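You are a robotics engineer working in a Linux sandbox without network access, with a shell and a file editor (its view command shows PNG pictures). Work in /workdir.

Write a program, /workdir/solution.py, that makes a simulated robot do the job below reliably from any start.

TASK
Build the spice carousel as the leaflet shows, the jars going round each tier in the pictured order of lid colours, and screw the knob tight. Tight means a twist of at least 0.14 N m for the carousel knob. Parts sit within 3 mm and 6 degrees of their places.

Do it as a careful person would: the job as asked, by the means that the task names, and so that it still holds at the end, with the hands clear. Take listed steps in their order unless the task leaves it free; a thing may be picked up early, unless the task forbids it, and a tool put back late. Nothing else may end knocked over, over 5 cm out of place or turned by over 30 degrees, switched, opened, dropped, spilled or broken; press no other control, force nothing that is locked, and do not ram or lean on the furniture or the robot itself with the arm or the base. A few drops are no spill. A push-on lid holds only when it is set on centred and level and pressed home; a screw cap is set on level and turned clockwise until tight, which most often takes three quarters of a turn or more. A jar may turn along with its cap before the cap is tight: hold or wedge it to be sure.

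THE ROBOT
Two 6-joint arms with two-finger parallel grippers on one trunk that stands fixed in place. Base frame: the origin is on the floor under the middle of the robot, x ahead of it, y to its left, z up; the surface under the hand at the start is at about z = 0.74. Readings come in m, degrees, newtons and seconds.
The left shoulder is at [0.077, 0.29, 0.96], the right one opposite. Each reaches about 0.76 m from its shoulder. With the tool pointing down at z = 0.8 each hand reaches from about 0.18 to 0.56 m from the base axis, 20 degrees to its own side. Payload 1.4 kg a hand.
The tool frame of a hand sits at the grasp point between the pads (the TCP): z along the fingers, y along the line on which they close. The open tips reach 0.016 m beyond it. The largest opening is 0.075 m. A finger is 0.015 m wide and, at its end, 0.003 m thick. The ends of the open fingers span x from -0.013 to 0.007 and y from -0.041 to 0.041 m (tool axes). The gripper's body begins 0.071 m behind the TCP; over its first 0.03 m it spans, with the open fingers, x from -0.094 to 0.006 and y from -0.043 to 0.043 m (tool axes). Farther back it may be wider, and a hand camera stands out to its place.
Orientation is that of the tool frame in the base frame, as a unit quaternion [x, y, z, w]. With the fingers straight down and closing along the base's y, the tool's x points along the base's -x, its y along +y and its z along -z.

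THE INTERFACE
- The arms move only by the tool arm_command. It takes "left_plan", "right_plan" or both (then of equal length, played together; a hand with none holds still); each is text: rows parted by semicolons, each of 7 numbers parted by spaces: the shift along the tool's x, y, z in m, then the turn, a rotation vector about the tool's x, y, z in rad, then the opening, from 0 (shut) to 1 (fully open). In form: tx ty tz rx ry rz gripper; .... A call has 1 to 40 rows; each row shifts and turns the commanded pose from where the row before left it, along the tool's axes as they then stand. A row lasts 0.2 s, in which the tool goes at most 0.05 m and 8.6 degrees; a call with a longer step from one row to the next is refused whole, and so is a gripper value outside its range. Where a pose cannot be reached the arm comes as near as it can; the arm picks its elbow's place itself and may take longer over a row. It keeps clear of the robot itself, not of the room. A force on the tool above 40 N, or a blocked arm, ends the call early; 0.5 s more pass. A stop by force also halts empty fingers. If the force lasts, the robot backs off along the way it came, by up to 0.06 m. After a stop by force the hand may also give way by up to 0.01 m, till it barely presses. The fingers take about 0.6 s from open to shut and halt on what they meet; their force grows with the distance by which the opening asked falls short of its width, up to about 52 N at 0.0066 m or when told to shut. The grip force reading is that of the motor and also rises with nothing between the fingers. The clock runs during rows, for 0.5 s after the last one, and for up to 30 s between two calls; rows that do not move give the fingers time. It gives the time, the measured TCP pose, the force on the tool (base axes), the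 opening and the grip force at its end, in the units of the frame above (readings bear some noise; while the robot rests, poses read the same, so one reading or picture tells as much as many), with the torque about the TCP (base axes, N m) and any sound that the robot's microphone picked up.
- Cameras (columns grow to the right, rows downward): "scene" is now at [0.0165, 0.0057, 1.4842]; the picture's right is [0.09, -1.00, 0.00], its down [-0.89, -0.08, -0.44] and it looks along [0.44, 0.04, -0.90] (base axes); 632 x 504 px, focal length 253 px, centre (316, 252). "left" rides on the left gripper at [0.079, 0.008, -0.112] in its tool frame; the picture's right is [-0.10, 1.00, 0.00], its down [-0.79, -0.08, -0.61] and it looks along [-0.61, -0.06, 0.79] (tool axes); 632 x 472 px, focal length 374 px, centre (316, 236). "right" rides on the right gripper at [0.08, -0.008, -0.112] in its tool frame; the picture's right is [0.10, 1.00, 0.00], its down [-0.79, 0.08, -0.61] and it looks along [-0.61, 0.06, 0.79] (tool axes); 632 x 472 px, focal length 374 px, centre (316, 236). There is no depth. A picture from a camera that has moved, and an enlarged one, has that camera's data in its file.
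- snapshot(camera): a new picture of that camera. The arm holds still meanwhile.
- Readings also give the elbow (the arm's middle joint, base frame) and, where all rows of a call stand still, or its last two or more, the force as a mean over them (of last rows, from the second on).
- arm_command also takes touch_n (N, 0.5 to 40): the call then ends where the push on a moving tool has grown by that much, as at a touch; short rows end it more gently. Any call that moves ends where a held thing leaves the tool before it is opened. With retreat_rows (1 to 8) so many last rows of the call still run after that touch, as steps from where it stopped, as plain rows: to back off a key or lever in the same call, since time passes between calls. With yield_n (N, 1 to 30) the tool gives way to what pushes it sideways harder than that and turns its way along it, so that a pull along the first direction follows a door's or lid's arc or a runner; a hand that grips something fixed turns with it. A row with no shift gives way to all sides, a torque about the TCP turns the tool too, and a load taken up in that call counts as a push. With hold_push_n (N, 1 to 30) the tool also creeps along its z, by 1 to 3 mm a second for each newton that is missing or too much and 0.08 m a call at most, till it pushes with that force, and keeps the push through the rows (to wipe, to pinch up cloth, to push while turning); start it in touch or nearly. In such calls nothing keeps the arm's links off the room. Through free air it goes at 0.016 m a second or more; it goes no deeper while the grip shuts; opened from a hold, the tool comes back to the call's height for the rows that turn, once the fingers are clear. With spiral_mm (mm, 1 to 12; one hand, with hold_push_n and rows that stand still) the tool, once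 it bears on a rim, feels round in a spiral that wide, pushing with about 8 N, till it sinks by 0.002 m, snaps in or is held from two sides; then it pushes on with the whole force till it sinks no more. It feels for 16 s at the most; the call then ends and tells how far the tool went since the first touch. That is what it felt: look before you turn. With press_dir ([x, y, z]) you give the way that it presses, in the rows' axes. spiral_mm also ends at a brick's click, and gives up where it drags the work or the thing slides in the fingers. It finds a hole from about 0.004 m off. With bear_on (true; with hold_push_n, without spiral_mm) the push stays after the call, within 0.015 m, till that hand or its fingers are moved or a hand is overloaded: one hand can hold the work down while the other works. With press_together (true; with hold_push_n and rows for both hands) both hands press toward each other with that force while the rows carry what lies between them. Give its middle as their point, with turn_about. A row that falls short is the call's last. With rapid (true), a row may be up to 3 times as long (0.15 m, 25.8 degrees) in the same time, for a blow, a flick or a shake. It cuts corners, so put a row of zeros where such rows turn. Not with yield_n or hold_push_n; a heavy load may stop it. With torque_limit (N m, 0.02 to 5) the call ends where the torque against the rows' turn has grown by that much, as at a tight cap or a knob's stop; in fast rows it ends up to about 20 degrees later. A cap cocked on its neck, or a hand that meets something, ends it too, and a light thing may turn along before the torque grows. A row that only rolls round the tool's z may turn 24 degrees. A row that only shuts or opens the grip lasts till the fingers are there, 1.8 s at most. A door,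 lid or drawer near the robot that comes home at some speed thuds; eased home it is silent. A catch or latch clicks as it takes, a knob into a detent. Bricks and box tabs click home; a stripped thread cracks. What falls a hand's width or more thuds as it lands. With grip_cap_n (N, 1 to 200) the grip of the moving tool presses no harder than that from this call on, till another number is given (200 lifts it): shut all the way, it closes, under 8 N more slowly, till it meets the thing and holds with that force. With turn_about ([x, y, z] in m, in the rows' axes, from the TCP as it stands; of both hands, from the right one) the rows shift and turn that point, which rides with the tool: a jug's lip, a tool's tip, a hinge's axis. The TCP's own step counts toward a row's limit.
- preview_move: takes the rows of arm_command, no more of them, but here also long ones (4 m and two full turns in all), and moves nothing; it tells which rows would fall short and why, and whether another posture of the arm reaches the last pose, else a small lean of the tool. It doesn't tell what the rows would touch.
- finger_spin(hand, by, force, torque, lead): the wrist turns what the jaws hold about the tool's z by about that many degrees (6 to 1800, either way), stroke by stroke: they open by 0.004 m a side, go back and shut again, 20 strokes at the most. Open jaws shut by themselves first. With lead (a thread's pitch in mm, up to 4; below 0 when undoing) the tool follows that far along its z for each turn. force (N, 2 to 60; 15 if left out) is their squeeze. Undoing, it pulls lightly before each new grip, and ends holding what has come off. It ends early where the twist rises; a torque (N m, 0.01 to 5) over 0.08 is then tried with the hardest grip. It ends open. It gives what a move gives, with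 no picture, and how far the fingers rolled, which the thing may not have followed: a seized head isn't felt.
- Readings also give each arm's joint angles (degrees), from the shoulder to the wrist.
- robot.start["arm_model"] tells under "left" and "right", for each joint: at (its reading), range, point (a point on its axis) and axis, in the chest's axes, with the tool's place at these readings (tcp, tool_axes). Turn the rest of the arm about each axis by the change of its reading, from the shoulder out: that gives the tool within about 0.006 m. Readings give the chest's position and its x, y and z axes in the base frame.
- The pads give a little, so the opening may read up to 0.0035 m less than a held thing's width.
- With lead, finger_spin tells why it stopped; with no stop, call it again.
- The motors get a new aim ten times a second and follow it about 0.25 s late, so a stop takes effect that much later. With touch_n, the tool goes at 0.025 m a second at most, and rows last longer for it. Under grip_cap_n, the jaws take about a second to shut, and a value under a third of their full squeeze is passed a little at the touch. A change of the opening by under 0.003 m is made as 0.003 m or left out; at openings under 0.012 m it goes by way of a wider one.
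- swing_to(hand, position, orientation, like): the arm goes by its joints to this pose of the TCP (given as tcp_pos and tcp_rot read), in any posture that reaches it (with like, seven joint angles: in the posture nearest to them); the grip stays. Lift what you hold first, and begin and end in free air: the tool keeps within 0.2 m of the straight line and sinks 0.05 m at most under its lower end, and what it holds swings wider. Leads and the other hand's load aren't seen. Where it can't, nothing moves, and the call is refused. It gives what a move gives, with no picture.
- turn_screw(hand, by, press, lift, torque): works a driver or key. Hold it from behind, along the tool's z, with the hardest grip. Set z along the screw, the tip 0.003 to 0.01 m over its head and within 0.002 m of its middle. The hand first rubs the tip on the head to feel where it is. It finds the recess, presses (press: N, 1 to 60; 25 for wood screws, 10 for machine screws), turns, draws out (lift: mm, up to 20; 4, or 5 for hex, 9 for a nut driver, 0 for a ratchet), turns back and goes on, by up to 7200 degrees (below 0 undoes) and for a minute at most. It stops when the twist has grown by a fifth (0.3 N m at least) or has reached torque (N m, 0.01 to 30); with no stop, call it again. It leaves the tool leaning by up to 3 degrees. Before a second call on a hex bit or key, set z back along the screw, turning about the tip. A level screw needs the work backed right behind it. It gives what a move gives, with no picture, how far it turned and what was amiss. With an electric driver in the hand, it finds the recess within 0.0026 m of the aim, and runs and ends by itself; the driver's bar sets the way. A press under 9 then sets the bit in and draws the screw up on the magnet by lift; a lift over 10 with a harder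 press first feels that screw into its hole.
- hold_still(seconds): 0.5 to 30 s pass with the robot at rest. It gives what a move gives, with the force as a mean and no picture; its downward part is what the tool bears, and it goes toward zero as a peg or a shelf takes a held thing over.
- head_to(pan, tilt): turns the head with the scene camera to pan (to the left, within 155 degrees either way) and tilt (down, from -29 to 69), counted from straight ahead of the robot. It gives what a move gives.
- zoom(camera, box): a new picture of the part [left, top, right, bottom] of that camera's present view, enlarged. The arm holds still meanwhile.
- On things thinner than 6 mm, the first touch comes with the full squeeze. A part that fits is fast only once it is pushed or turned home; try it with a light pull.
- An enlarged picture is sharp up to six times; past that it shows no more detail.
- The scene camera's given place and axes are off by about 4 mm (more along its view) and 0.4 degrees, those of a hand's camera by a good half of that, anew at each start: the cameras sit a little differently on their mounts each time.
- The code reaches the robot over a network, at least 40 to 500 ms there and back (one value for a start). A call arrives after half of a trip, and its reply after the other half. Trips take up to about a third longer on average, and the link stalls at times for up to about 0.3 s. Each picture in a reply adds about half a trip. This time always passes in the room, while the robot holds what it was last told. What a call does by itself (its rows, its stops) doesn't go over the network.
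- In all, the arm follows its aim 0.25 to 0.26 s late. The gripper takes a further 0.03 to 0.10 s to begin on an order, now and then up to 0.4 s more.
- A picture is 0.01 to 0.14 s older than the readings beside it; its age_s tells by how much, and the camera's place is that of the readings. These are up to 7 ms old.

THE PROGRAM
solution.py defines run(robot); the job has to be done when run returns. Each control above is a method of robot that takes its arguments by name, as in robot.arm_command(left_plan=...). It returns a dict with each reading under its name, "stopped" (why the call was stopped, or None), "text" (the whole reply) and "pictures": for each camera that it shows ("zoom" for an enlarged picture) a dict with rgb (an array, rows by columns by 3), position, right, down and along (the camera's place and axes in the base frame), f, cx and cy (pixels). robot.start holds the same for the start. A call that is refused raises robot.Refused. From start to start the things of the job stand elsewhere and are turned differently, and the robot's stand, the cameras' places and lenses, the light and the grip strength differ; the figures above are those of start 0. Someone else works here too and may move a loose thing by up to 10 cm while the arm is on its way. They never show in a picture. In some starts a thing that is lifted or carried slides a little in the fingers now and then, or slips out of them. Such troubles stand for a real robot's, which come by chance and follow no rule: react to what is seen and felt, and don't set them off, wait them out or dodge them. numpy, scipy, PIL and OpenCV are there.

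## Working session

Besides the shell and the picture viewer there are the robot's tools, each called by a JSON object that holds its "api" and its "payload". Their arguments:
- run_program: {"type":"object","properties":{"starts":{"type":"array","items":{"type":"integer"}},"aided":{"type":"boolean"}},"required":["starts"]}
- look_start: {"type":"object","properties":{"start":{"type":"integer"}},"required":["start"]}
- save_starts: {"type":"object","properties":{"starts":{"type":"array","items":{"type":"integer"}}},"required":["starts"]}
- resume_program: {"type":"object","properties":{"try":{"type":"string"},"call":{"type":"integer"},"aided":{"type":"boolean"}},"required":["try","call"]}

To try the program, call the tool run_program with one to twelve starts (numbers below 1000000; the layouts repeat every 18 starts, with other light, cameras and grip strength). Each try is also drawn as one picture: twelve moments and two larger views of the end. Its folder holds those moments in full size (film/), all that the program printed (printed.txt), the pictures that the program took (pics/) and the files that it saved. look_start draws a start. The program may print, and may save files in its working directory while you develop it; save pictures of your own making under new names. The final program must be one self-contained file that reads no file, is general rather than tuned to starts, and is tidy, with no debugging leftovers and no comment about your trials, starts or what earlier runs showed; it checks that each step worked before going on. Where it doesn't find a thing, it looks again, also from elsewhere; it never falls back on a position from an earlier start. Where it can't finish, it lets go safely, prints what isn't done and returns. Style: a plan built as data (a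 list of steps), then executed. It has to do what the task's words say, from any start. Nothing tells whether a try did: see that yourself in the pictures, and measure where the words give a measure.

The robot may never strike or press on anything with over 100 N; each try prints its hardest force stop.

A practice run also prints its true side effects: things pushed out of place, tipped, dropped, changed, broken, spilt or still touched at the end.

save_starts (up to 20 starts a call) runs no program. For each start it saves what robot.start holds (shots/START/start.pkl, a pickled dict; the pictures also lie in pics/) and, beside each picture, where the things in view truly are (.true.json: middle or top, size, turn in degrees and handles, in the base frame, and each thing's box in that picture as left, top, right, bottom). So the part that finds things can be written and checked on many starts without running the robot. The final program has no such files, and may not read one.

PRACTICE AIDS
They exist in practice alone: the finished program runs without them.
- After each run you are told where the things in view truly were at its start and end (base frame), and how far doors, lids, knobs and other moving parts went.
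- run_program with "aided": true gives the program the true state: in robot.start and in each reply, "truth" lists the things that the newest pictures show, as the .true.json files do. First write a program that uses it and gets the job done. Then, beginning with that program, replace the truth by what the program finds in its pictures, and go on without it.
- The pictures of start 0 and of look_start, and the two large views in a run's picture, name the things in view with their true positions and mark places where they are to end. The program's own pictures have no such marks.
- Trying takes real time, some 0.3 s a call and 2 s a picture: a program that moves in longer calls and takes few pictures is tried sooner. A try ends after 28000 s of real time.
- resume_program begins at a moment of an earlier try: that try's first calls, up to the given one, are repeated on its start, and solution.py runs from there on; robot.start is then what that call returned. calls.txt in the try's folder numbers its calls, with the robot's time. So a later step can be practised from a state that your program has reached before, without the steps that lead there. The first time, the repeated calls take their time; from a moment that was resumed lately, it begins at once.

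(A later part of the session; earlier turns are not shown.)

{"api": "run_program", "payload": {"starts": [0,3,5], "aided": true}}

```text
start 0: the program ran to its end; ended at 757 s after 346 calls; force stops 0; side effects: none; picture: runs/017_start0/film.png
truly, at the start (base frame, m): carousel foot middle [0.38, -0.02, 0.834], turned -90.0 degrees; jar turntable middle [0.374, 0.418, 0.76], turned 56.0 degrees; brass collar middle [0.242, 0.02, 0.746], turned 66.0 degrees; jar turntable middle [0.371, -0.383, 0.76], turned -89.0 degrees; brass collar middle [0.329, -0.216, 0.746], turned -115.0 degrees; spacer tube middle [0.307, -0.131, 0.765], turned 77.0 degrees; chili jar middle [0.462, 0.107, 0.774], turned -83.0 degrees; paprika jar middle [0.402, -0.195, 0.774], turned -13.0 degrees; turmeric jar middle [0.203, 0.199, 0.774], turned -167.0 degrees; cumin jar middle [0.252, -0.238, 0.774], turned 90.0 degrees; pepper jar middle [0.549, -0.243, 0.774], turned 37.0 degrees; garlic jar middle [0.387, 0.234, 0.774], turned -83.0 degrees; oregano jar middle [0.5, -0.166, 0.774], turned 14.0 degrees; mint jar middle [0.528, 0.042, 0.774], turned -103.0 degrees; thyme jar middle [0.542, -0.022, 0.774], turned -164.0 degrees; sumac jar middle [0.308, 0.185, 0.774], turned 95.0 degrees
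truly, at the end (base frame, m): carousel foot middle [0.38, -0.02, 0.834], turned -90.0 degrees; jar turntable middle [0.38, -0.02, 0.88], turned -4.0 degrees; jar turntable middle [0.38, -0.02, 0.79], turned -34.0 degrees; brass collar middle [0.38, -0.019, 0.906], turned -104.0 degrees; paprika jar middle [0.355, 0.032, 0.809], turned 47.0 degrees; turmeric jar middle [0.323, -0.017, 0.809], turned 31.0 degrees; cumin jar middle [0.348, -0.066, 0.809], turned 29.0 degrees; oregano jar middle [0.5, -0.166, 0.774], turned 14.0 degrees; mint jar middle [0.528, 0.042, 0.774], turned -103.0 degrees; thyme jar middle [0.542, -0.022, 0.774], turned -164.0 degrees; sumac jar middle [0.308, 0.185, 0.774], turned 95.0 degrees; ginger jar middle [0.395, 0.169, 0.774], turned -151.0 degrees; sage jar middle [0.251, 0.088, 0.774], turned -166.0 degrees; carousel knob middle [0.375, 0.098, 0.755], turned -165.0 degrees; leaflet middle [0.688, 0.041, 0.873], turned -90.0 degrees
load white: the white jar did not go into its ring
calls 346 t 757.0 cpu 80

start 3: the program ran to its end; ended at 813 s after 380 calls; force stops 0; side effects: none; picture: runs/017_start3/film.png
truly, at the start (base frame, m): carousel foot middle [0.416, -0.057, 0.834], turned -90.0 degrees; jar turntable middle [0.514, 0.294, 0.76], turned -14.0 degrees; brass collar middle [0.298, -0.117, 0.746], turned 46.0 degrees; jar turntable middle [0.458, -0.449, 0.76], turned 0.0 degrees; brass collar middle [0.229, 0.017, 0.746], turned -22.0 degrees; spacer tube middle [0.394, 0.061, 0.765], turned 110.0 degrees; chili jar middle [0.451, 0.086, 0.774], turned -69.0 degrees; paprika jar middle [0.501, -0.192, 0.774], turned 94.0 degrees; turmeric jar middle [0.238, 0.095, 0.774], turned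 -32.0 degrees; cumin jar middle [0.292, -0.411, 0.774], turned -45.0 degrees; pepper jar middle [0.489, -0.281, 0.774], turned -174.0 degrees; garlic jar middle [0.35, 0.139, 0.774], turned 168.0 degrees; oregano jar middle [0.35, -0.323, 0.774], turned -88.0 degrees; mint jar middle [0.573, 0.027, 0.774], turned 89.0 degrees; thyme jar middle [0.556, -0.085, 0.774], turned -13.0 degrees; sumac jar middle [0.385, -0.184, 0.774], turned -85.0 degrees
truly, at the end (base frame, m): carousel foot middle [0.416, -0.057, 0.834], turned -90.0 degrees; jar turntable middle [0.416, -0.057, 0.79], turned -53.0 degrees; jar turntable middle [0.416, -0.058, 0.88], turned 50.0 degrees; brass collar middle [0.416, -0.057, 0.906], turned -73.0 degrees; chili jar middle [0.41, -0.002, 0.809], turned -169.0 degrees; paprika jar middle [0.364, -0.034, 0.809], turned -156.0 degrees; turmeric jar middle [0.372, -0.091, 0.809], turned -122.0 degrees; cumin jar middle [0.423, -0.113, 0.809], turned 86.0 degrees; pepper jar middle [0.468, -0.079, 0.809], turned -107.0 degrees; garlic jar middle [0.462, -0.024, 0.809], turned 126.0 degrees; oregano jar middle [0.35, -0.323, 0.774], turned -88.0 degrees; mint jar middle [0.573, 0.027, 0.774], turned 89.0 degrees; thyme jar middle [0.556, -0.085, 0.774], turned -13.0 degrees; sumac jar middle [0.385, -0.184, 0.774], turned -85.0 degrees; ginger jar middle [0.296, 0.019, 0.774], turned -163.0 degrees; sage jar middle [0.413, -0.254, 0.774], turned -107.0 degrees
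load black: the black part has been moved
load brown: the brown jar did not go into its ring
calls 380 t 812.5 cpu 87

start 5: the program ran to its end; ended at 833 s after 418 calls; force stops 0; side effects: none; picture: runs/017_start5/film.png
truly, at the start (base frame, m): carousel foot middle [0.416, 0.042, 0.834], turned -94.0 degrees; jar turntable middle [0.43, 0.39, 0.76], turned -90.0 degrees; brass collar middle [0.269, 0.121, 0.746], turned -101.0 degrees; jar turntable middle [0.398, -0.421, 0.76], turned 146.0 degrees; brass collar middle [0.376, 0.177, 0.746], turned 70.0 degrees; spacer tube middle [0.27, 0.302, 0.765], turned -108.0 degrees; chili jar middle [0.294, 0.387, 0.774], turned -166.0 degrees; paprika jar middle [0.521, -0.116, 0.774], turned -142.0 degrees; turmeric jar middle [0.416, -0.11, 0.774], turned -176.0 degrees; cumin jar middle [0.511, -0.199, 0.774], turned 129.0 degrees; pepper jar middle [0.578, -0.308, 0.774], turned 95.0 degrees; garlic jar middle [0.588, 0.237, 0.774], turned 60.0 degrees; oregano jar middle [0.259, -0.214, 0.774], turned -27.0 degrees; mint jar middle [0.453, 0.206, 0.774], turned -1.0 degrees; thyme jar middle [0.261, 0.047, 0.774], turned -10.0 degrees; sumac jar middle [0.286, 0.244, 0.774], turned -11.0 degrees
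truly, at the end (base frame, m): carousel foot middle [0.416, 0.042, 0.834], turned -94.0 degrees; jar turntable middle [0.416, 0.042, 0.79], turned -147.0 degrees; brass collar middle [0.416, 0.042, 0.906], turned -41.0 degrees; jar turntable middle [0.416, 0.042, 0.88], turned -149.0 degrees; chili jar middle [0.386, 0.089, 0.809], turned 84.0 degrees; paprika jar middle [0.36, 0.04, 0.809], turned -13.0 degrees; turmeric jar middle [0.391, -0.009, 0.809], turned 154.0 degrees; oregano jar middle [0.259, -0.214, 0.774], turned -27.0 degrees; mint jar middle [0.453, 0.206, 0.774], turned -1.0 degrees; thyme jar middle [0.261, 0.047, 0.774], turned -10.0 degrees; sumac jar middle [0.286, 0.244, 0.774], turned -11.0 degrees; ginger jar middle [0.585, 0.343, 0.774], turned -78.0 degrees; sage jar middle [0.377, -0.179, 0.774], turned -48.0 degrees; carousel knob middle [0.573, 0.025, 0.755], turned -78.0 degrees; leaflet middle [0.733, -0.044, 0.873], turned -93.0 degrees
load black: a pose is out of reach
load yellow: the yellow part is not seen in its place
load yellow: not found: yellow
calls 418 t 832.6 cpu 93
```

View /workdir/runs/017_start0/film.png

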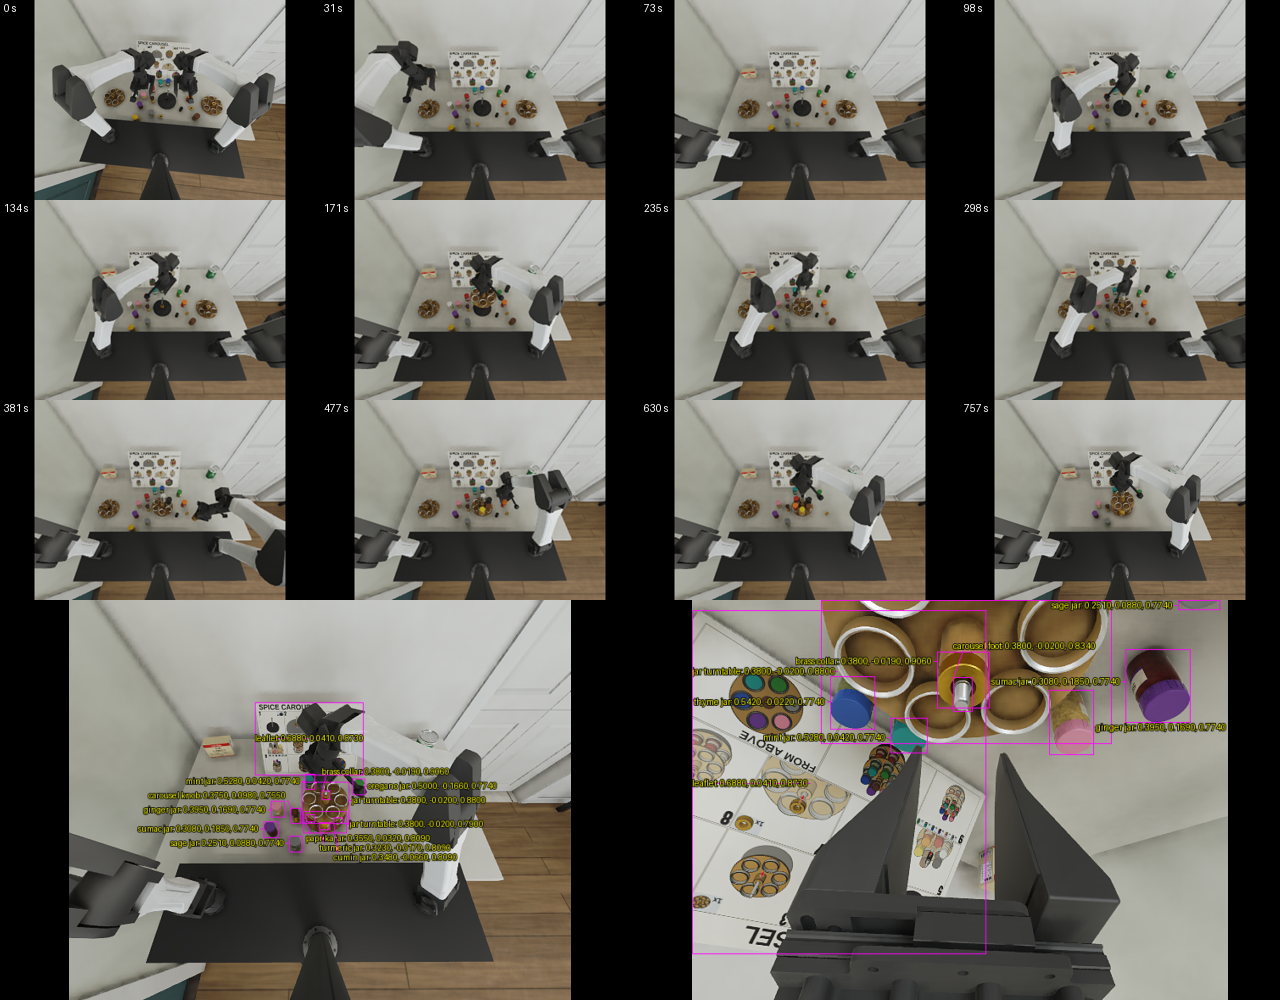

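```bash
cd /workdir; ls runs/017_start0 | head -30; grep -n "===\|PRINT\|choice" runs/017_start0/dev.txt
```

```text
calls.txt
dev.txt
film
film.png
ov_0015s.jpg
ov_0018.jpg
ov_0021.jpg
ov_0026.jpg
ov_0029.jpg
ov_0034.jpg
ov_0035.jpg
ov_0037.jpg
ov_0040.jpg
ov_0043.jpg
ov_0045.jpg
ov_0046.jpg
ov_0048.jpg
ov_0049.jpg
ov_0051.jpg
ov_0052.jpg
ov_0054.jpg
ov_0055.jpg
ov_0060.jpg
ov_0061.jpg
ov_0066.jpg
ov_0067.jpg
ov_0069.jpg
ov_0072.jpg
ov_0075.jpg
ov_0077.jpg
33:=== state at call 29 ('thread', 'collar') t=63 cpu=11
34:   choice collar left cost 0.46 tilt 20 head -100 lift 90
94:=== state at call 61 ('thread', 'turntable') t=134 cpu=19
95:   choice turntable right cost 0.27 tilt 20 head -19 lift 90
159:=== state at call 95 ('load', 'white') t=203 cpu=27
160:   choice white left cost 0.55 tilt 15 head -70 lift 90
211:PRINT load white: the white jar did not go into its ring
251:=== state at call 143 ('load', 'black') t=312 cpu=38
252:   choice black right cost 0.59 tilt 40 head 30 lift 90
296:=== state at call 167 ('load', 'brown') t=364 cpu=42
297:   choice brown right cost 0.51 tilt 40 head 80 lift 90
334:=== state at call 187 ('load', 'yellow') t=404 cpu=46
335:   choice yellow left cost 1.17 tilt -10 head -0 lift 90
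375:=== state at call 209 ('load', 'orange') t=454 cpu=52
376:   choice orange right cost 0.30 tilt 10 head 20 lift 90
429:=== state at call 238 ('load', 'red') t=522 cpu=58
430:   choice red left cost 1.15 tilt 10 head -30 lift 90
482:=== state at call 266 ('thread', 'spacer') t=589 cpu=66
483:   choice spacer right cost 0.22 tilt 20 head 50 lift 90
525:=== state at call 289 ('thread', 'turntable') t=640 cpu=71
526:   choice turntable left cost 0.18 tilt 25 head 16 lift 90
584:=== state at call 320 ('thread', 'collar') t=702 cpu=76
585:   choice collar right cost 0.12 tilt 20 head 30 lift 90
633:=== state at call 346 end t=757 cpu=80
634:PRINT calls 346 t 757.0 cpu 80
```

```bash
cd /workdir && ls -l --time-style=full-iso runs/017_start0/dev.txt runs/017_start0/calls.txt runs/017_start5/dev.txt; sed -n 94,251p runs/017_start0/dev.txt | cut -c1-230
```

```text
-rw-r--r-- 1 agent agent  7447 1970-01-01 00:00:00.000000000 +0000 runs/017_start0/calls.txt
-rw-r--r-- 1 agent agent 77639 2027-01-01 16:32:46.568244883 +0000 runs/017_start0/dev.txt
-rw-r--r-- 1 agent agent 87688 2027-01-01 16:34:50.568250113 +0000 runs/017_start5/dev.txt
=== state at call 61 ('thread', 'turntable') t=134 cpu=19
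   choice turntable right cost 0.27 tilt 20 head -19 lift 90
#62 141.2s arm_command {'left_plan': 28} F[0.0, -0.2, 1.0] T[0.0, 0.02, -0.03] w35.9 g0 
      follow left q [ 71.78 -10.59   9.5   -7.82   0.2    0.09] err [-0.22 -0.59 -0.5   0.18  0.2   0.09] mm [ 0.28 -0.1   4.03] band [0.65 1.11 1.08 1.02 0.76 0.83]
#63 142.1s swing_to {'hand': 'left'} F[1.2, 0.3, 1.1] T[-0.02, 0.0, 0.0] w35.9 g0 
#64 145.9s arm_command {'right_plan': 16} F[0.0, -0.5, -0.2] T[0.01, -0.02, -0.01] w44.0 g0 
      follow right q [-16.01   7.61  33.22 -60.28   1.5   -3.08] err [ 0.01  0.16 -0.11  0.29  0.11 -0.1 ] mm [-0.63  0.66 -0.5 ] band [0.54 0.95 0.91 0.94 0.75 0.94]
#65 146.8s swing_to {'hand': 'right'} F[-0.3, -0.7, -1.1] T[0.02, -0.01, 0.03] w44.0 g0 
#66 view right: turntable 0.97 black 0.98 | missing []
      belief-truth foot [ 0.14 -0.94 -0.22] tilt 0.0/0 [0.38, -0.02, 0.834] -90.0 turntable [-0.53 -0.88 -0.02] tilt 0.0/0 [0.371, -0.383, 0.76] -89.0
#67 view scene: turntable 0.99 brown 0.92 orange 0.99 collar 0.96 black 0.97 green 0.97 | missing []
      belief-truth foot [ 0.14 -0.94 -0.22] tilt 0.0/0 [0.38, -0.02, 0.834] -90.0 turntable [ 0.01 -0.72 -0.02] tilt 0.0/0 [0.371, -0.383, 0.76] -89.0
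#68 150.9s arm_command {'right_plan': 12} F[-0.4, 0.4, 0.7] T[-0.01, -0.01, 0.04] w44.0 g0 
      follow right q [-16.19  20.4   41.81 -81.89   1.29  -2.92] err [-0.22 -0.09  0.17  0.1   0.07  0.01] mm [-1.67 -0.6  -0.22] band [0.54 0.98 0.86 0.97 0.75 0.94]
#69 view right: turntable 0.91 black 0.84 | missing []
      belief-truth foot [ 0.18 -0.96 -0.22] tilt 0.0/0 [0.38, -0.02, 0.834] -90.0 turntable [-0.03 -0.77 -0.03] tilt 0.0/0 [0.371, -0.383, 0.76] -89.0
#70 154.0s arm_command {'right_plan': 5, 'grip_cap_n': 30} F[-1.5, 0.2, -0.4] T[-0.07, -0.02, 0.04] w26.5 g26 
#71 157.1s arm_command {'right_plan': 12} F[-1.4, 0.4, -2.9] T[0.01, -0.04, -0.03] w26.5 g31 
      follow right q [-16.19   8.11  33.93 -59.91   1.29  -3.11] err [-0.05  0.7   0.83  0.3  -0.02 -0.08] mm [-7.44  1.9  -7.6 ] band [0.54 1.19 1.11 0.88 0.75 0.94]
#72 view right: turntable 0.92 black 0.97 | missing []
      belief-truth foot [ 0.19 -0.97 -0.21] tilt 0.0/0 [0.38, -0.02, 0.834] -90.0 turntable [-0.48 -0.23 -0.06] tilt 1.4/1 [0.363, -0.382, 0.841] -90.0
#73 162.2s arm_command {'right_plan': 19} F[-0.1, -0.7, -2.1] T[-0.02, 0.0, -0.02] w26.5 g31 
      follow right q [ 39.7   25.21 -18.25 -25.27   3.14  -0.73] err [-0.07  0.37  0.51  0.3   0.08 -0.1 ] mm [-2.09 -2.04 -5.28] band [0.56 1.08 1.26 0.79 0.73 0.97]
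#74 163.1s swing_to {'hand': 'right'} F[-0.3, 0.3, -2.0] T[0.01, 0.01, -0.02] w26.5 g32 
#75 view right: turntable 0.93 turntable 0.97 purple 1.00 | missing []
      belief-truth foot [ 0.18 -0.98 -0.21] tilt 0.0/0 [0.38, -0.02, 0.834] -90.0 turntable [ 0.42 -2.23 -0.76] tilt 1.6/1 [0.378, -0.024, 0.966] -32.0
#76 165.7s arm_command {'right_plan': 6} F[-2.0, -1.0, -2.5] T[-0.02, 0.05, -0.02] w26.5 g30 
      follow right q [ 40.14  24.79 -13.39 -29.46   3.1   -0.81] err [-0.05  0.43  0.67  0.73  0.1  -0.07] mm [-4.31 -3.68 -6.82] band [0.56 1.08 1.26 0.79 0.73 0.97]
#77 view right: turntable 0.92 turntable 0.97 purple 0.98 grey 0.97 | missing []
      belief-truth foot [ 0.18 -1.   -0.21] tilt 0.0/0 [0.38, -0.02, 0.834] -90.0 turntable [ 0.76 -1.7  -0.79] tilt 1.8/1 [0.375, -0.023, 0.948] -31.0
#78 view scene: turntable 0.93 foot 1.00 knob 0.90 red 0.97 orange 0.95 spacer 1.00 pink 0.99 collar 0.95 grey 1.00 teal 1.00 | missing []
      belief-truth foot [ 0.1  -0.97 -0.21] tilt 0.0/0 [0.38, -0.02, 0.834] -90.0 turntable [ 0.65 -0.79 -1.24] tilt 1.7/1 [0.375, -0.023, 0.948] -31.0
#79 171.0s arm_command {'right_plan': 17, 'rapid': True} F[-1.5, -1.7, -2.1] T[0.05, -0.03, 0.05] w26.5 g31 
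      settle right err [ 0.08  0.38  0.51  0.11 -0.02 -0.01] mm [-2.22 -1.28 -5.27] droop [ 0.05  0.19  0.26  0.07 -0.04 -0.  ]
#80 view right: turntable 0.91 turntable 0.96 purple 0.98 grey 1.00 | missing []
      belief-truth foot [ 0.1  -0.97 -0.21] tilt 0.0/0 [0.38, -0.02, 0.834] -90.0 turntable [ 0.6  -0.68 -1.13] tilt 1.0/1 [0.377, -0.022, 0.947] -31.0
#81 view scene: turntable 0.94 foot 1.00 knob 0.92 red 0.96 orange 0.96 spacer 1.00 pink 0.96 collar 0.94 grey 1.00 teal 1.00 | missing []
      belief-truth foot [ 0.06 -0.96 -0.21] tilt 0.0/0 [0.38, -0.02, 0.834] -90.0 turntable [ 0.5  -0.42 -1.27] tilt 1.0/1 [0.377, -0.022, 0.947] -31.0
#82 176.3s arm_command {'right_plan': 17, 'rapid': True} F[-0.6, 0.4, -2.8] T[0.03, 0.02, 0.01] w26.5 g31 
      settle right err [-0.03  0.41  0.27  0.18 -0.03  0.02] mm [-1.16 -1.47 -4.29] droop [ 0.04  0.4   0.4   0.18 -0.05  0.  ]
#83 view right: turntable 0.92 turntable 0.97 purple 1.00 grey 1.00 | missing []
      belief-truth foot [ 0.07 -0.97 -0.21] tilt 0.0/0 [0.38, -0.02, 0.834] -90.0 turntable [ 0.21 -1.24 -0.54] tilt 0.9/1 [0.378, -0.022, 0.948] -31.0
#84 view scene: turntable 0.93 foot 1.00 knob 0.90 red 0.96 orange 0.96 spacer 1.00 pink 0.99 collar 0.93 grey 1.00 teal 1.00 | missing []
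      belief-truth foot [ 0.04 -0.97 -0.21] tilt 0.0/0 [0.38, -0.02, 0.834] -90.0 turntable [ 0.06 -0.39 -1.08] tilt 0.8/1 [0.378, -0.022, 0.948] -31.0
#85 181.7s arm_command {'right_plan': 17, 'rapid': True} F[0.0, 0.7, -0.7] T[-0.05, 0.03, 0.02] w26.5 g31 
      settle right err [-0.15  0.36  0.24  0.27 -0.03 -0.1 ] mm [-0.8  -2.23 -3.84] droop [ 0.    0.59  0.52  0.33 -0.08 -0.04]
#86 view right: turntable 0.92 turntable 0.97 purple 1.00 white 1.00 grey 0.98 | missing []
      belief-truth foot [ 0.05 -0.97 -0.21] tilt 0.0/0 [0.38, -0.02, 0.834] -90.0 turntable [ 0.93 -1.3  -0.68] tilt 0.8/0 [0.378, -0.023, 0.948] -32.0
#87 view scene: turntable 0.93 foot 1.00 knob 0.89 orange 0.95 red 0.98 spacer 0.97 pink 0.94 collar 0.92 grey 1.00 teal 1.00 collar 1.00 | missing []
      belief-truth foot [ 0.03 -0.97 -0.21] tilt 0.0/0 [0.38, -0.02, 0.834] -90.0 turntable [ 0.79 -0.4  -1.16] tilt 0.7/0 [0.378, -0.023, 0.948] -32.0
#88 187.0s arm_command {'right_plan': 17, 'rapid': True} F[1.3, -0.5, -2.6] T[-0.02, 0.03, 0.02] w26.5 g31 
      settle right err [-0.06  0.06 -0.32  0.11  0.09 -0.14] mm [0.64 0.48 1.09] droop [-0.02  0.63  0.38  0.41 -0.02 -0.09]
#89 view right: turntable 0.93 turntable 0.96 purple 0.98 | missing []
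      belief-truth foot [ 0.02 -0.97 -0.21] tilt 0.0/0 [0.38, -0.02, 0.834] -90.0 turntable [ 0.39 -0.87 -0.93] tilt 0.3/0 [0.38, -0.02, 0.953] -31.0
#90 view scene: turntable 0.94 foot 1.00 knob 0.92 orange 0.97 red 0.98 pink 0.97 spacer 1.00 collar 0.94 grey 1.00 collar 0.98 | missing []
      belief-truth foot [-0.   -0.96 -0.21] tilt 0.0/0 [0.38, -0.02, 0.834] -90.0 turntable [ 0.38 -0.35 -1.09] tilt 0.2/0 [0.38, -0.02, 0.953] -31.0
#91 193.8s arm_command {'right_plan': 25, 'rapid': True} F[0.6, 0.0, -3.1] T[-0.01, 0.02, 0.02] w26.5 g31 
      settle right err [-0.03  0.13  0.16  0.09 -0.02  0.08] mm [-0.58 -0.97 -1.7 ] droop [-0.02  0.63  0.38  0.41 -0.02 -0.09]
#92 198.3s arm_command {'right_plan': 19} F[-1.0, -1.6, -1.5] T[-0.01, 0.03, -0.01] w26.5 g31 
      follow right q [ 40.21  27.55   4.29 -51.43   3.    -1.1 ] err [ 0.01 -0.46  0.2  -0.11  0.03 -0.19] mm [-0.18  0.27  2.36] band [0.56 1.08 1.26 0.79 0.73 0.97]
#93 199.8s arm_command {'right_plan': 3} F[-1.5, -1.9, -0.6] T[0.0, -0.02, 0.04] w36.5 g0 
#94 203.4s arm_command {'right_plan': 15} F[0.6, 0.1, -0.4] T[-0.01, -0.03, -0.04] w36.5 g0 
      follow right q [ 40.    24.55 -19.72 -25.9    3.05  -0.77] err [-0.07 -0.25 -0.66 -0.55  0.11  0.25] mm [3.69 2.58 5.53] band [0.56 1.08 1.06 0.96 0.73 0.97]
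#95 view right: turntable 0.98 turntable 1.00 purple 0.98 red 0.97 pink 0.92 knob 0.94 blue 0.98 teal 1.00 white 0.91 foot 0.77 | missing []
      belief-truth foot [-0.41 -1.46 -0.21] tilt 0.0/0 [0.38, -0.02, 0.834] -90.0 turntable [-0.53 -0.52  0.11] tilt 0.1/0 [0.38, -0.021, 0.79] -32.0
=== state at call 95 ('load', 'white') t=203 cpu=27
   choice white left cost 0.55 tilt 15 head -70 lift 90
#96 211.1s arm_command {'right_plan': 27} F[0.2, -0.7, 0.7] T[0.02, -0.03, 0.02] w36.5 g0 
      follow right q [-71.88 -10.67   9.82  -8.3   -0.08   0.23] err [ 0.12 -0.67 -0.18 -0.3  -0.08  0.23] mm [ 0.32 -0.88  2.91] band [0.6  0.88 1.12 1.04 0.7  0.97]
#97 211.9s swing_to {'hand': 'right'} F[-0.3, 0.8, -1.2] T[-0.01, -0.03, -0.01] w36.5 g0 
#98 218.2s arm_command {'left_plan': 28} F[0.0, 0.1, -0.8] T[-0.02, 0.03, 0.01] w54.8 g0 
      follow left q [-10.22  16.6   15.61 -36.61 -13.58 -56.81] err [ 0.01 -0.12 -0.13 -0.04 -0.18 -0.03] mm [ 1.01 -0.62  1.17] band [0.65 1.15 1.12 1.01 0.71 0.82]
#99 219.1s swing_to {'hand': 'left'} F[0.7, -0.4, 0.8] T[0.04, 0.04, 0.0] w54.8 g0 
#100 view left: turntable 0.98 purple 0.89 white 0.83 grey 0.86 pink 0.85 red 0.98 green 1.00 foot 0.92 knob 0.68 blue 0.93 teal 0.86 | missing []
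      belief-truth foot [-0.5  -1.51 -0.19] tilt 0.0/0 [0.38, -0.02, 0.834] -90.0 white [-0.57 -1.19  0.01] tilt 0.0/0 [0.387, 0.234, 0.774] -83.0
#101 view scene: turntable 0.99 turntable 0.97 knob 0.91 red 0.99 pink 0.96 purple 0.93 grey 0.95 white 0.94 teal 0.99 yellow 0.96 | missing []
      belief-truth foot [-0.46 -1.59 -0.19] tilt 0.0/0 [0.38, -0.02, 0.834] -90.0 white [-0.78 -1.17  0.01] tilt 0.0/0 [0.387, 0.234, 0.774] -83.0
#102 223.3s arm_command {'left_plan': 12} F[0.2, -0.6, 1.0] T[-0.02, -0.01, 0.0] w54.8 g0 
      follow left q [-10.26  25.64  25.52 -55.87 -13.19 -56.5 ] err [ 0.1  -0.04 -0.17 -0.16  0.    0.1 ] mm [1.97 0.19 0.78] band [0.65 1.16 1.17 0.96 0.71 0.82]
#103 view left: white 0.91 purple 0.84 pink 0.93 grey 0.71 red 0.98 | missing []
      belief-truth foot [-0.61 -1.62 -0.16] tilt 0.0/0 [0.38, -0.02, 0.834] -90.0 white [-0.79 -1.24  0.02] tilt 0.0/0 [0.387, 0.234, 0.774] -83.0
#104 226.5s arm_command {'left_plan': 5, 'grip_cap_n': 30} F[0.4, 0.7, -0.3] T[0.0, 0.02, -0.03] w38.6 g31 
#105 229.6s arm_command {'left_plan': 12} F[-0.4, 0.1, -0.9] T[-0.01, 0.01, -0.04] w38.6 g31 
      follow left q [-10.14  17.04  15.48 -37.13 -13.26 -56.81] err [-0.07  0.2   0.   -0.17  0.03 -0.13] mm [ 0.47 -0.37 -1.09] band [0.65 1.22 1.18 1.01 0.71 0.82]
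#106 view left: turntable 0.96 white 0.93 purple 0.91 grey 0.86 knob 0.66 green 1.00 foot 1.00 | missing []
      belief-truth foot [-0.55 -1.75 -0.15] tilt 0.0/0 [0.38, -0.02, 0.834] -90.0 white [-1.17 -0.35  1.26] tilt 0.8/0 [0.389, 0.234, 0.86] -82.0
#107 234.3s arm_command {'left_plan': 16} F[3.0, -2.6, 0.0] T[0.0, 0.01, -0.06] w38.6 g30 
      follow left q [-39.85  55.39 -56.12 -11.41   5.7   21.02] err [-0.1   0.38 -1.38  0.65 -0.03 -0.18] mm [ 0.5  -1.54  2.9 ] band [0.62 1.1  0.76 0.82 0.72 0.87]
#108 235.1s swing_to {'hand': 'left'} F[2.1, -1.6, 0.9] T[-0.02, 0.03, -0.04] w38.6 g30 
#109 view left: turntable 1.00 white 0.82 teal 0.97 green 0.98 orange 0.97 black 0.98 blue 0.94 foot 0.89 red 0.97 | missing []
      belief-truth foot [-0.47 -1.64 -0.15] tilt 0.0/0 [0.38, -0.02, 0.834] -90.0 white [-0.57 -1.53  0.16] tilt 0.1/1 [0.438, -0.022, 0.902] -33.0
#110 239.1s arm_command {'left_plan': 13} F[2.3, -1.2, -0.9] T[-0.04, 0.02, 0.01] w38.6 g30 
      follow left q [-39.89  53.1  -33.94 -30.83   5.69  21.43] err [ 0.02  0.55  0.01 -0.22  0.    0.18] mm [-0.06  0.07 -4.52] band [0.62 1.1  0.76 0.75 0.72 0.87]
#111 view left: turntable 0.98 white 0.90 teal 0.94 orange 0.98 red 0.91 foot 0.86 green 1.00 black 1.00 blue 0.79 | missing []
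      belief-truth foot [-0.15 -1.62 -0.14] tilt 0.0/0 [0.38, -0.02, 0.834] -90.0 white [-1.03 -0.66  0.74] tilt 0.5/0 [0.437, -0.022, 0.823] -32.0
#112 243.9s arm_command {'left_plan': 17, 'rapid': True} F[1.9, -1.2, -0.4] T[-0.05, 0.01, -0.03] w38.6 g30 
      settle left err [-0.16  0.54 -0.1  -0.04 -0.03  0.2 ] mm [-1.27 -1.03 -4.05] droop [ 0.05  0.52  0.31  0.13 -0.07  0.07]
#113 view left: turntable 0.99 white 0.91 teal 0.97 orange 0.94 red 0.88 foot 0.92 green 1.00 black 1.00 blue 0.80 | missing []
      belief-truth foot [ 0.06 -1.7  -0.14] tilt 0.0/0 [0.38, -0.02, 0.834] -90.0 white [-0.91 -0.68  1.19] tilt 0.5/1 [0.436, -0.023, 0.821] -32.0
#114 248.7s arm_command {'left_plan': 17, 'rapid': True} F[-1.3, 0.6, -1.6] T[0.0, -0.03, -0.02] w38.6 g31 
      settle left err [ 0.01  0.52  0.04 -0.08  0.01 -0.1 ] mm [-0.54  0.68 -4.54] droop [ 0.07  0.78  0.34  0.1  -0.08  0.03]
#115 view left: turntable 0.98 white 0.93 teal 0.96 orange 0.97 red 0.91 foot 0.94 green 0.99 black 1.00 blue 0.89 | missing []
      belief-truth foot [ 0.22 -1.59 -0.11] tilt 0.0/0 [0.38, -0.02, 0.834] -90.0 white [-0.89 -0.3   0.58] tilt 0.6/1 [0.436, -0.022, 0.821] -32.0
#116 253.5s arm_command {'left_plan': 17, 'rapid': True} F[1.0, -1.4, -0.8] T[0.0, 0.0, 0.01] w38.6 g31 
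      settle left err [-0.08  0.38  0.12 -0.26  0.   -0.02] mm [-0.56 -0.35 -3.68] droop [ 0.02  0.98  0.4   0.   -0.09  0.01]
#117 view left: turntable 0.98 white 0.93 teal 0.95 orange 0.95 red 0.89 foot 0.95 green 0.99 black 0.98 blue 0.77 | missing []
      belief-truth foot [ 0.24 -1.45 -0.08] tilt 0.0/0 [0.38, -0.02, 0.834] -90.0 white [-1.51 -0.12  1.21] tilt 0.3/1 [0.437, -0.023, 0.821] -32.0
#118 258.2s arm_command {'left_plan': 17, 'rapid': True} F[-1.7, 1.8, -2.9] T[-0.01, -0.02, 0.0] w38.6 g31 
      settle left err [ 0.03  0.29  0.15  0.05 -0.04 -0.06] mm [-0.98  1.08 -3.1 ] droop [ 0.03  1.1   0.49  0.04 -0.11 -0.01]
#119 view left: turntable 0.97 white 0.93 teal 0.96 orange 0.93 red 0.92 foot 0.91 green 1.00 black 1.00 blue 0.89 | missing []
      belief-truth foot [ 0.19 -1.32 -0.05] tilt 0.0/0 [0.38, -0.02, 0.834] -90.0 white [-1.85 -0.7   0.9 ] tilt 0.5/1 [0.437, -0.021, 0.822] -32.0
#120 263.0s arm_command {'left_plan': 17, 'rapid': True} F[1.7, -1.2, -0.9] T[-0.01, 0.03, 0.05] w38.6 g31 
      settle left err [ 0.01  0.14  0.2  -0.13  0.02 -0.01] mm [-0.37  0.58 -2.07] droop [ 0.04  1.1   0.6  -0.02 -0.11 -0.01]
#121 view left: turntable 0.98 white 0.93 teal 0.97 orange 0.99 red 0.89 foot 0.91 green 0.99 black 1.00 blue 0.79 | missing []
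      belief-truth foot [ 0.32 -1.4  -0.04] tilt 0.0/0 [0.38, -0.02, 0.834] -90.0 white [-1.14 -0.22  0.88] tilt 0.3/1 [0.437, -0.022, 0.823] -32.0
#122 267.8s arm_command {'left_plan': 17, 'rapid': True} F[3.6, -4.5, 2.7] T[0.05, 0.06, 0.02] w38.6 g31 
      settle left err [ 0.02 -0.7  -0.72  1.24 -0.2  -0.08] mm [-0.48 -0.12  8.89] droop [ 0.04  1.1   0.6  -0.02 -0.11 -0.01]
PRINT load white: the white jar did not go into its ring
#123 269.4s arm_command {'left_plan': 5, 'grip_cap_n': 30} F[2.2, -1.2, -1.0] T[0.03, 0.09, -0.01] w38.6 g30 
#124 272.7s arm_command {'left_plan': 13} F[-3.8, 2.9, -3.4] T[-0.06, -0.04, 0.02] w38.6 g30 
      follow left q [-39.92  54.24 -53.18 -13.5    5.89  21.2 ] err [-0.02  0.07 -0.05 -0.27  0.01 -0.01] mm [ 0.9  -0.89 -0.35] band [0.62 1.08 0.74 0.83 0.72 0.87]
#125 274.6s arm_command {'left_plan': 5} F[-4.0, 4.0, -3.9] T[-0.05, -0.02, -0.06] w38.6 g30 
      follow left q [-39.92  54.36 -53.89 -12.97   5.91  21.19] err [-0.03 -0.42  0.25 -0.29 -0.17 -0.1 ] mm [ 0.04 -0.96  2.38] band [0.62 1.08 0.74 0.83 0.72 0.87]
#126 275.4s swing_to {'hand': 'left'} F[-2.1, 2.0, -3.6] T[-0.03, -0.01, -0.04] w38.6 g30 
#127 view left: turntable 1.00 white 0.82 teal 0.96 green 0.99 orange 0.94 black 0.99 blue 0.88 foot 0.92 red 1.00 | missing []
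      belief-truth foot [ 0.09 -1.2  -0.03] tilt 0.0/0 [0.38, -0.02, 0.834] -90.0 white [-0.79 -1.12  0.8 ] tilt 0.5/1 [0.438, -0.023, 0.901] -32.0
#128 279.2s arm_command {'left_plan': 12} F[0.3, 0.3, -1.1] T[-0.01, 0.0, -0.03] w38.6 g30 
      follow left q [-39.98  52.12 -34.21 -30.72   6.19  21.47] err [ 0.02 -0.43 -0.3   0.04  0.02  0.04] mm [ 1.67 -1.09  4.93] band [0.62 1.08 0.83 0.85 0.72 0.87]
#129 view left: turntable 0.97 white 0.93 teal 0.96 orange 0.94 foot 0.87 black 0.97 red 0.84 green 0.98 blue 0.81 | missing []
      belief-truth foot [ 0.15 -1.22 -0.02] tilt 0.0/0 [0.38, -0.02, 0.834] -90.0 white [-1.39 -0.24  0.52] tilt 0.7/2 [0.44, -0.024, 0.833] -32.0
#130 284.0s arm_command {'left_plan': 17, 'rapid': True} F[-0.5, 1.5, -1.8] T[0.0, -0.01, 0.01] w38.6 g31 
      settle left err [-0.11 -0.57  0.02 -0.05  0.07  0.11] mm [ 0.3  -1.45  4.73] droop [ 0.    0.82  0.62 -0.03 -0.08  0.04]
#131 view left: turntable 0.97 white 0.93 teal 0.94 orange 0.97 foot 0.90 green 0.99 red 0.86 black 0.97 blue 0.89 | missing []
      belief-truth foot [ 0.23 -1.25 -0.02] tilt 0.0/0 [0.38, -0.02, 0.834] -90.0 white [-1.18 -0.87  1.15] tilt 0.6/1 [0.438, -0.024, 0.83] -32.0
#132 288.8s arm_command {'left_plan': 17, 'rapid': True} F[1.5, -0.9, -0.2] T[0.04, 0.04, 0.04] w38.6 g30 
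      settle left err [-0.06 -0.61  0.02  0.08  0.02  0.09] mm [ 0.16 -0.93  5.02] droop [-0.03  0.51  0.62  0.02 -0.09  0.07]
#133 view left: turntable 0.97 white 0.94 teal 0.95 orange 0.96 foot 0.90 green 1.00 red 0.88 black 0.96 blue 0.77 | missing []
      belief-truth foot [ 0.31 -1.27 -0.01] tilt 0.0/0 [0.38, -0.02, 0.834] -90.0 white [-1.36 -0.45  0.48] tilt 0.6/1 [0.438, -0.024, 0.831] -32.0
#134 293.6s arm_command {'left_plan': 17, 'rapid': True} F[0.8, -0.4, -0.6] T[0.02, 0.02, 0.02] w38.6 g31 
      settle left err [ 0.04 -0.66 -0.14  0.13  0.03 -0.03] mm [ 1.25 -0.5   6.2 ] droop [-0.01  0.17  0.55  0.09 -0.08  0.05]
#135 view left: turntable 0.97 white 0.94 teal 0.96 orange 0.99 foot 0.88 red 0.85 black 0.99 green 1.00 blue 0.77 | missing []
      belief-truth foot [ 0.34 -1.24 -0.01] tilt 0.0/0 [0.38, -0.02, 0.834] -90.0 white [-1.06 -0.91  0.51] tilt 0.7/1 [0.439, -0.023, 0.832] -32.0
#136 298.3s arm_command {'left_plan': 17, 'rapid': True} F[-0.6, 0.1, -0.8] T[-0.01, 0.0, 0.01] w38.6 g30 
      settle left err [-0.1  -0.25 -0.23  0.09  0.09 -0.11] mm [ 0.47 -1.17  3.23] droop [-0.05  0.04  0.43  0.14 -0.06 -0.  ]
#137 view left: turntable 0.97 white 0.93 teal 0.95 orange 0.97 foot 0.90 green 1.00 red 0.85 black 1.00 blue 0.82 | missing []
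      belief-truth foot [ 0.36 -1.28 -0.  ] tilt 0.0/0 [0.38, -0.02, 0.834] -90.0 white [-1.11 -0.98  0.97] tilt 0.5/1 [0.438, -0.024, 0.829] -32.0
#138 303.1s arm_command {'left_plan': 17, 'rapid': True} F[1.0, -1.1, -1.1] T[0.02, -0.01, 0.0] w38.6 g31 
      settle left err [ 0.1   0.05 -0.12  0.04  0.05  0.03] mm [0.87 0.59 0.21] droop [-0.01  0.04  0.37  0.17 -0.06  0.02]
#139 view left: turntable 0.97 white 0.93 teal 0.95 orange 0.94 foot 0.92 red 0.86 green 1.00 black 1.00 blue 0.82 | missing []
      belief-truth foot [ 0.39 -1.23 -0.  ] tilt 0.0/0 [0.38, -0.02, 0.834] -90.0 white [-0.94 -0.04  1.58] tilt 0.1/1 [0.438, -0.023, 0.825] -32.0
#140 307.8s arm_command {'left_plan': 17, 'rapid': True} F[-3.2, 2.7, -1.0] T[0.01, 0.06, 0.02] w38.6 g30 
      settle left err [-0.04 -0.28 -0.38  0.64 -0.05  0.03] mm [-0.59 -0.28  3.9 ] droop [-0.01  0.04  0.37  0.17 -0.06  0.02]
#141 309.3s arm_command {'left_plan': 3} F[-0.9, 2.5, -0.4] T[0.03, 0.03, 0.01] w46.7 g0 
#142 312.5s arm_command {'left_plan': 13} F[-4.9, 3.0, -2.3] T[-0.04, -0.05, 0.02] w46.7 g0 
      follow left q [-40.07  55.43 -55.22 -12.55   6.23  21.41] err [-0.07  0.63 -0.98  0.06  0.03  0.01] mm [ 1.6  -2.09 -0.78] band [0.62 0.89 0.54 0.83 0.72 0.87]
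#143 view left: turntable 0.95 teal 0.97 green 0.99 orange 0.97 white 0.89 blue 0.88 black 0.99 foot 0.85 red 0.96 | missing []
      belief-truth foot [ 0.14 -1.39 -0.  ] tilt 0.0/0 [0.38, -0.02, 0.834] -90.0 white [-0.96 -0.39  1.12] tilt 0.2/2 [0.439, -0.023, 0.808] -32.0
=== state at call 143 ('load', 'black') t=312 cpu=38
```

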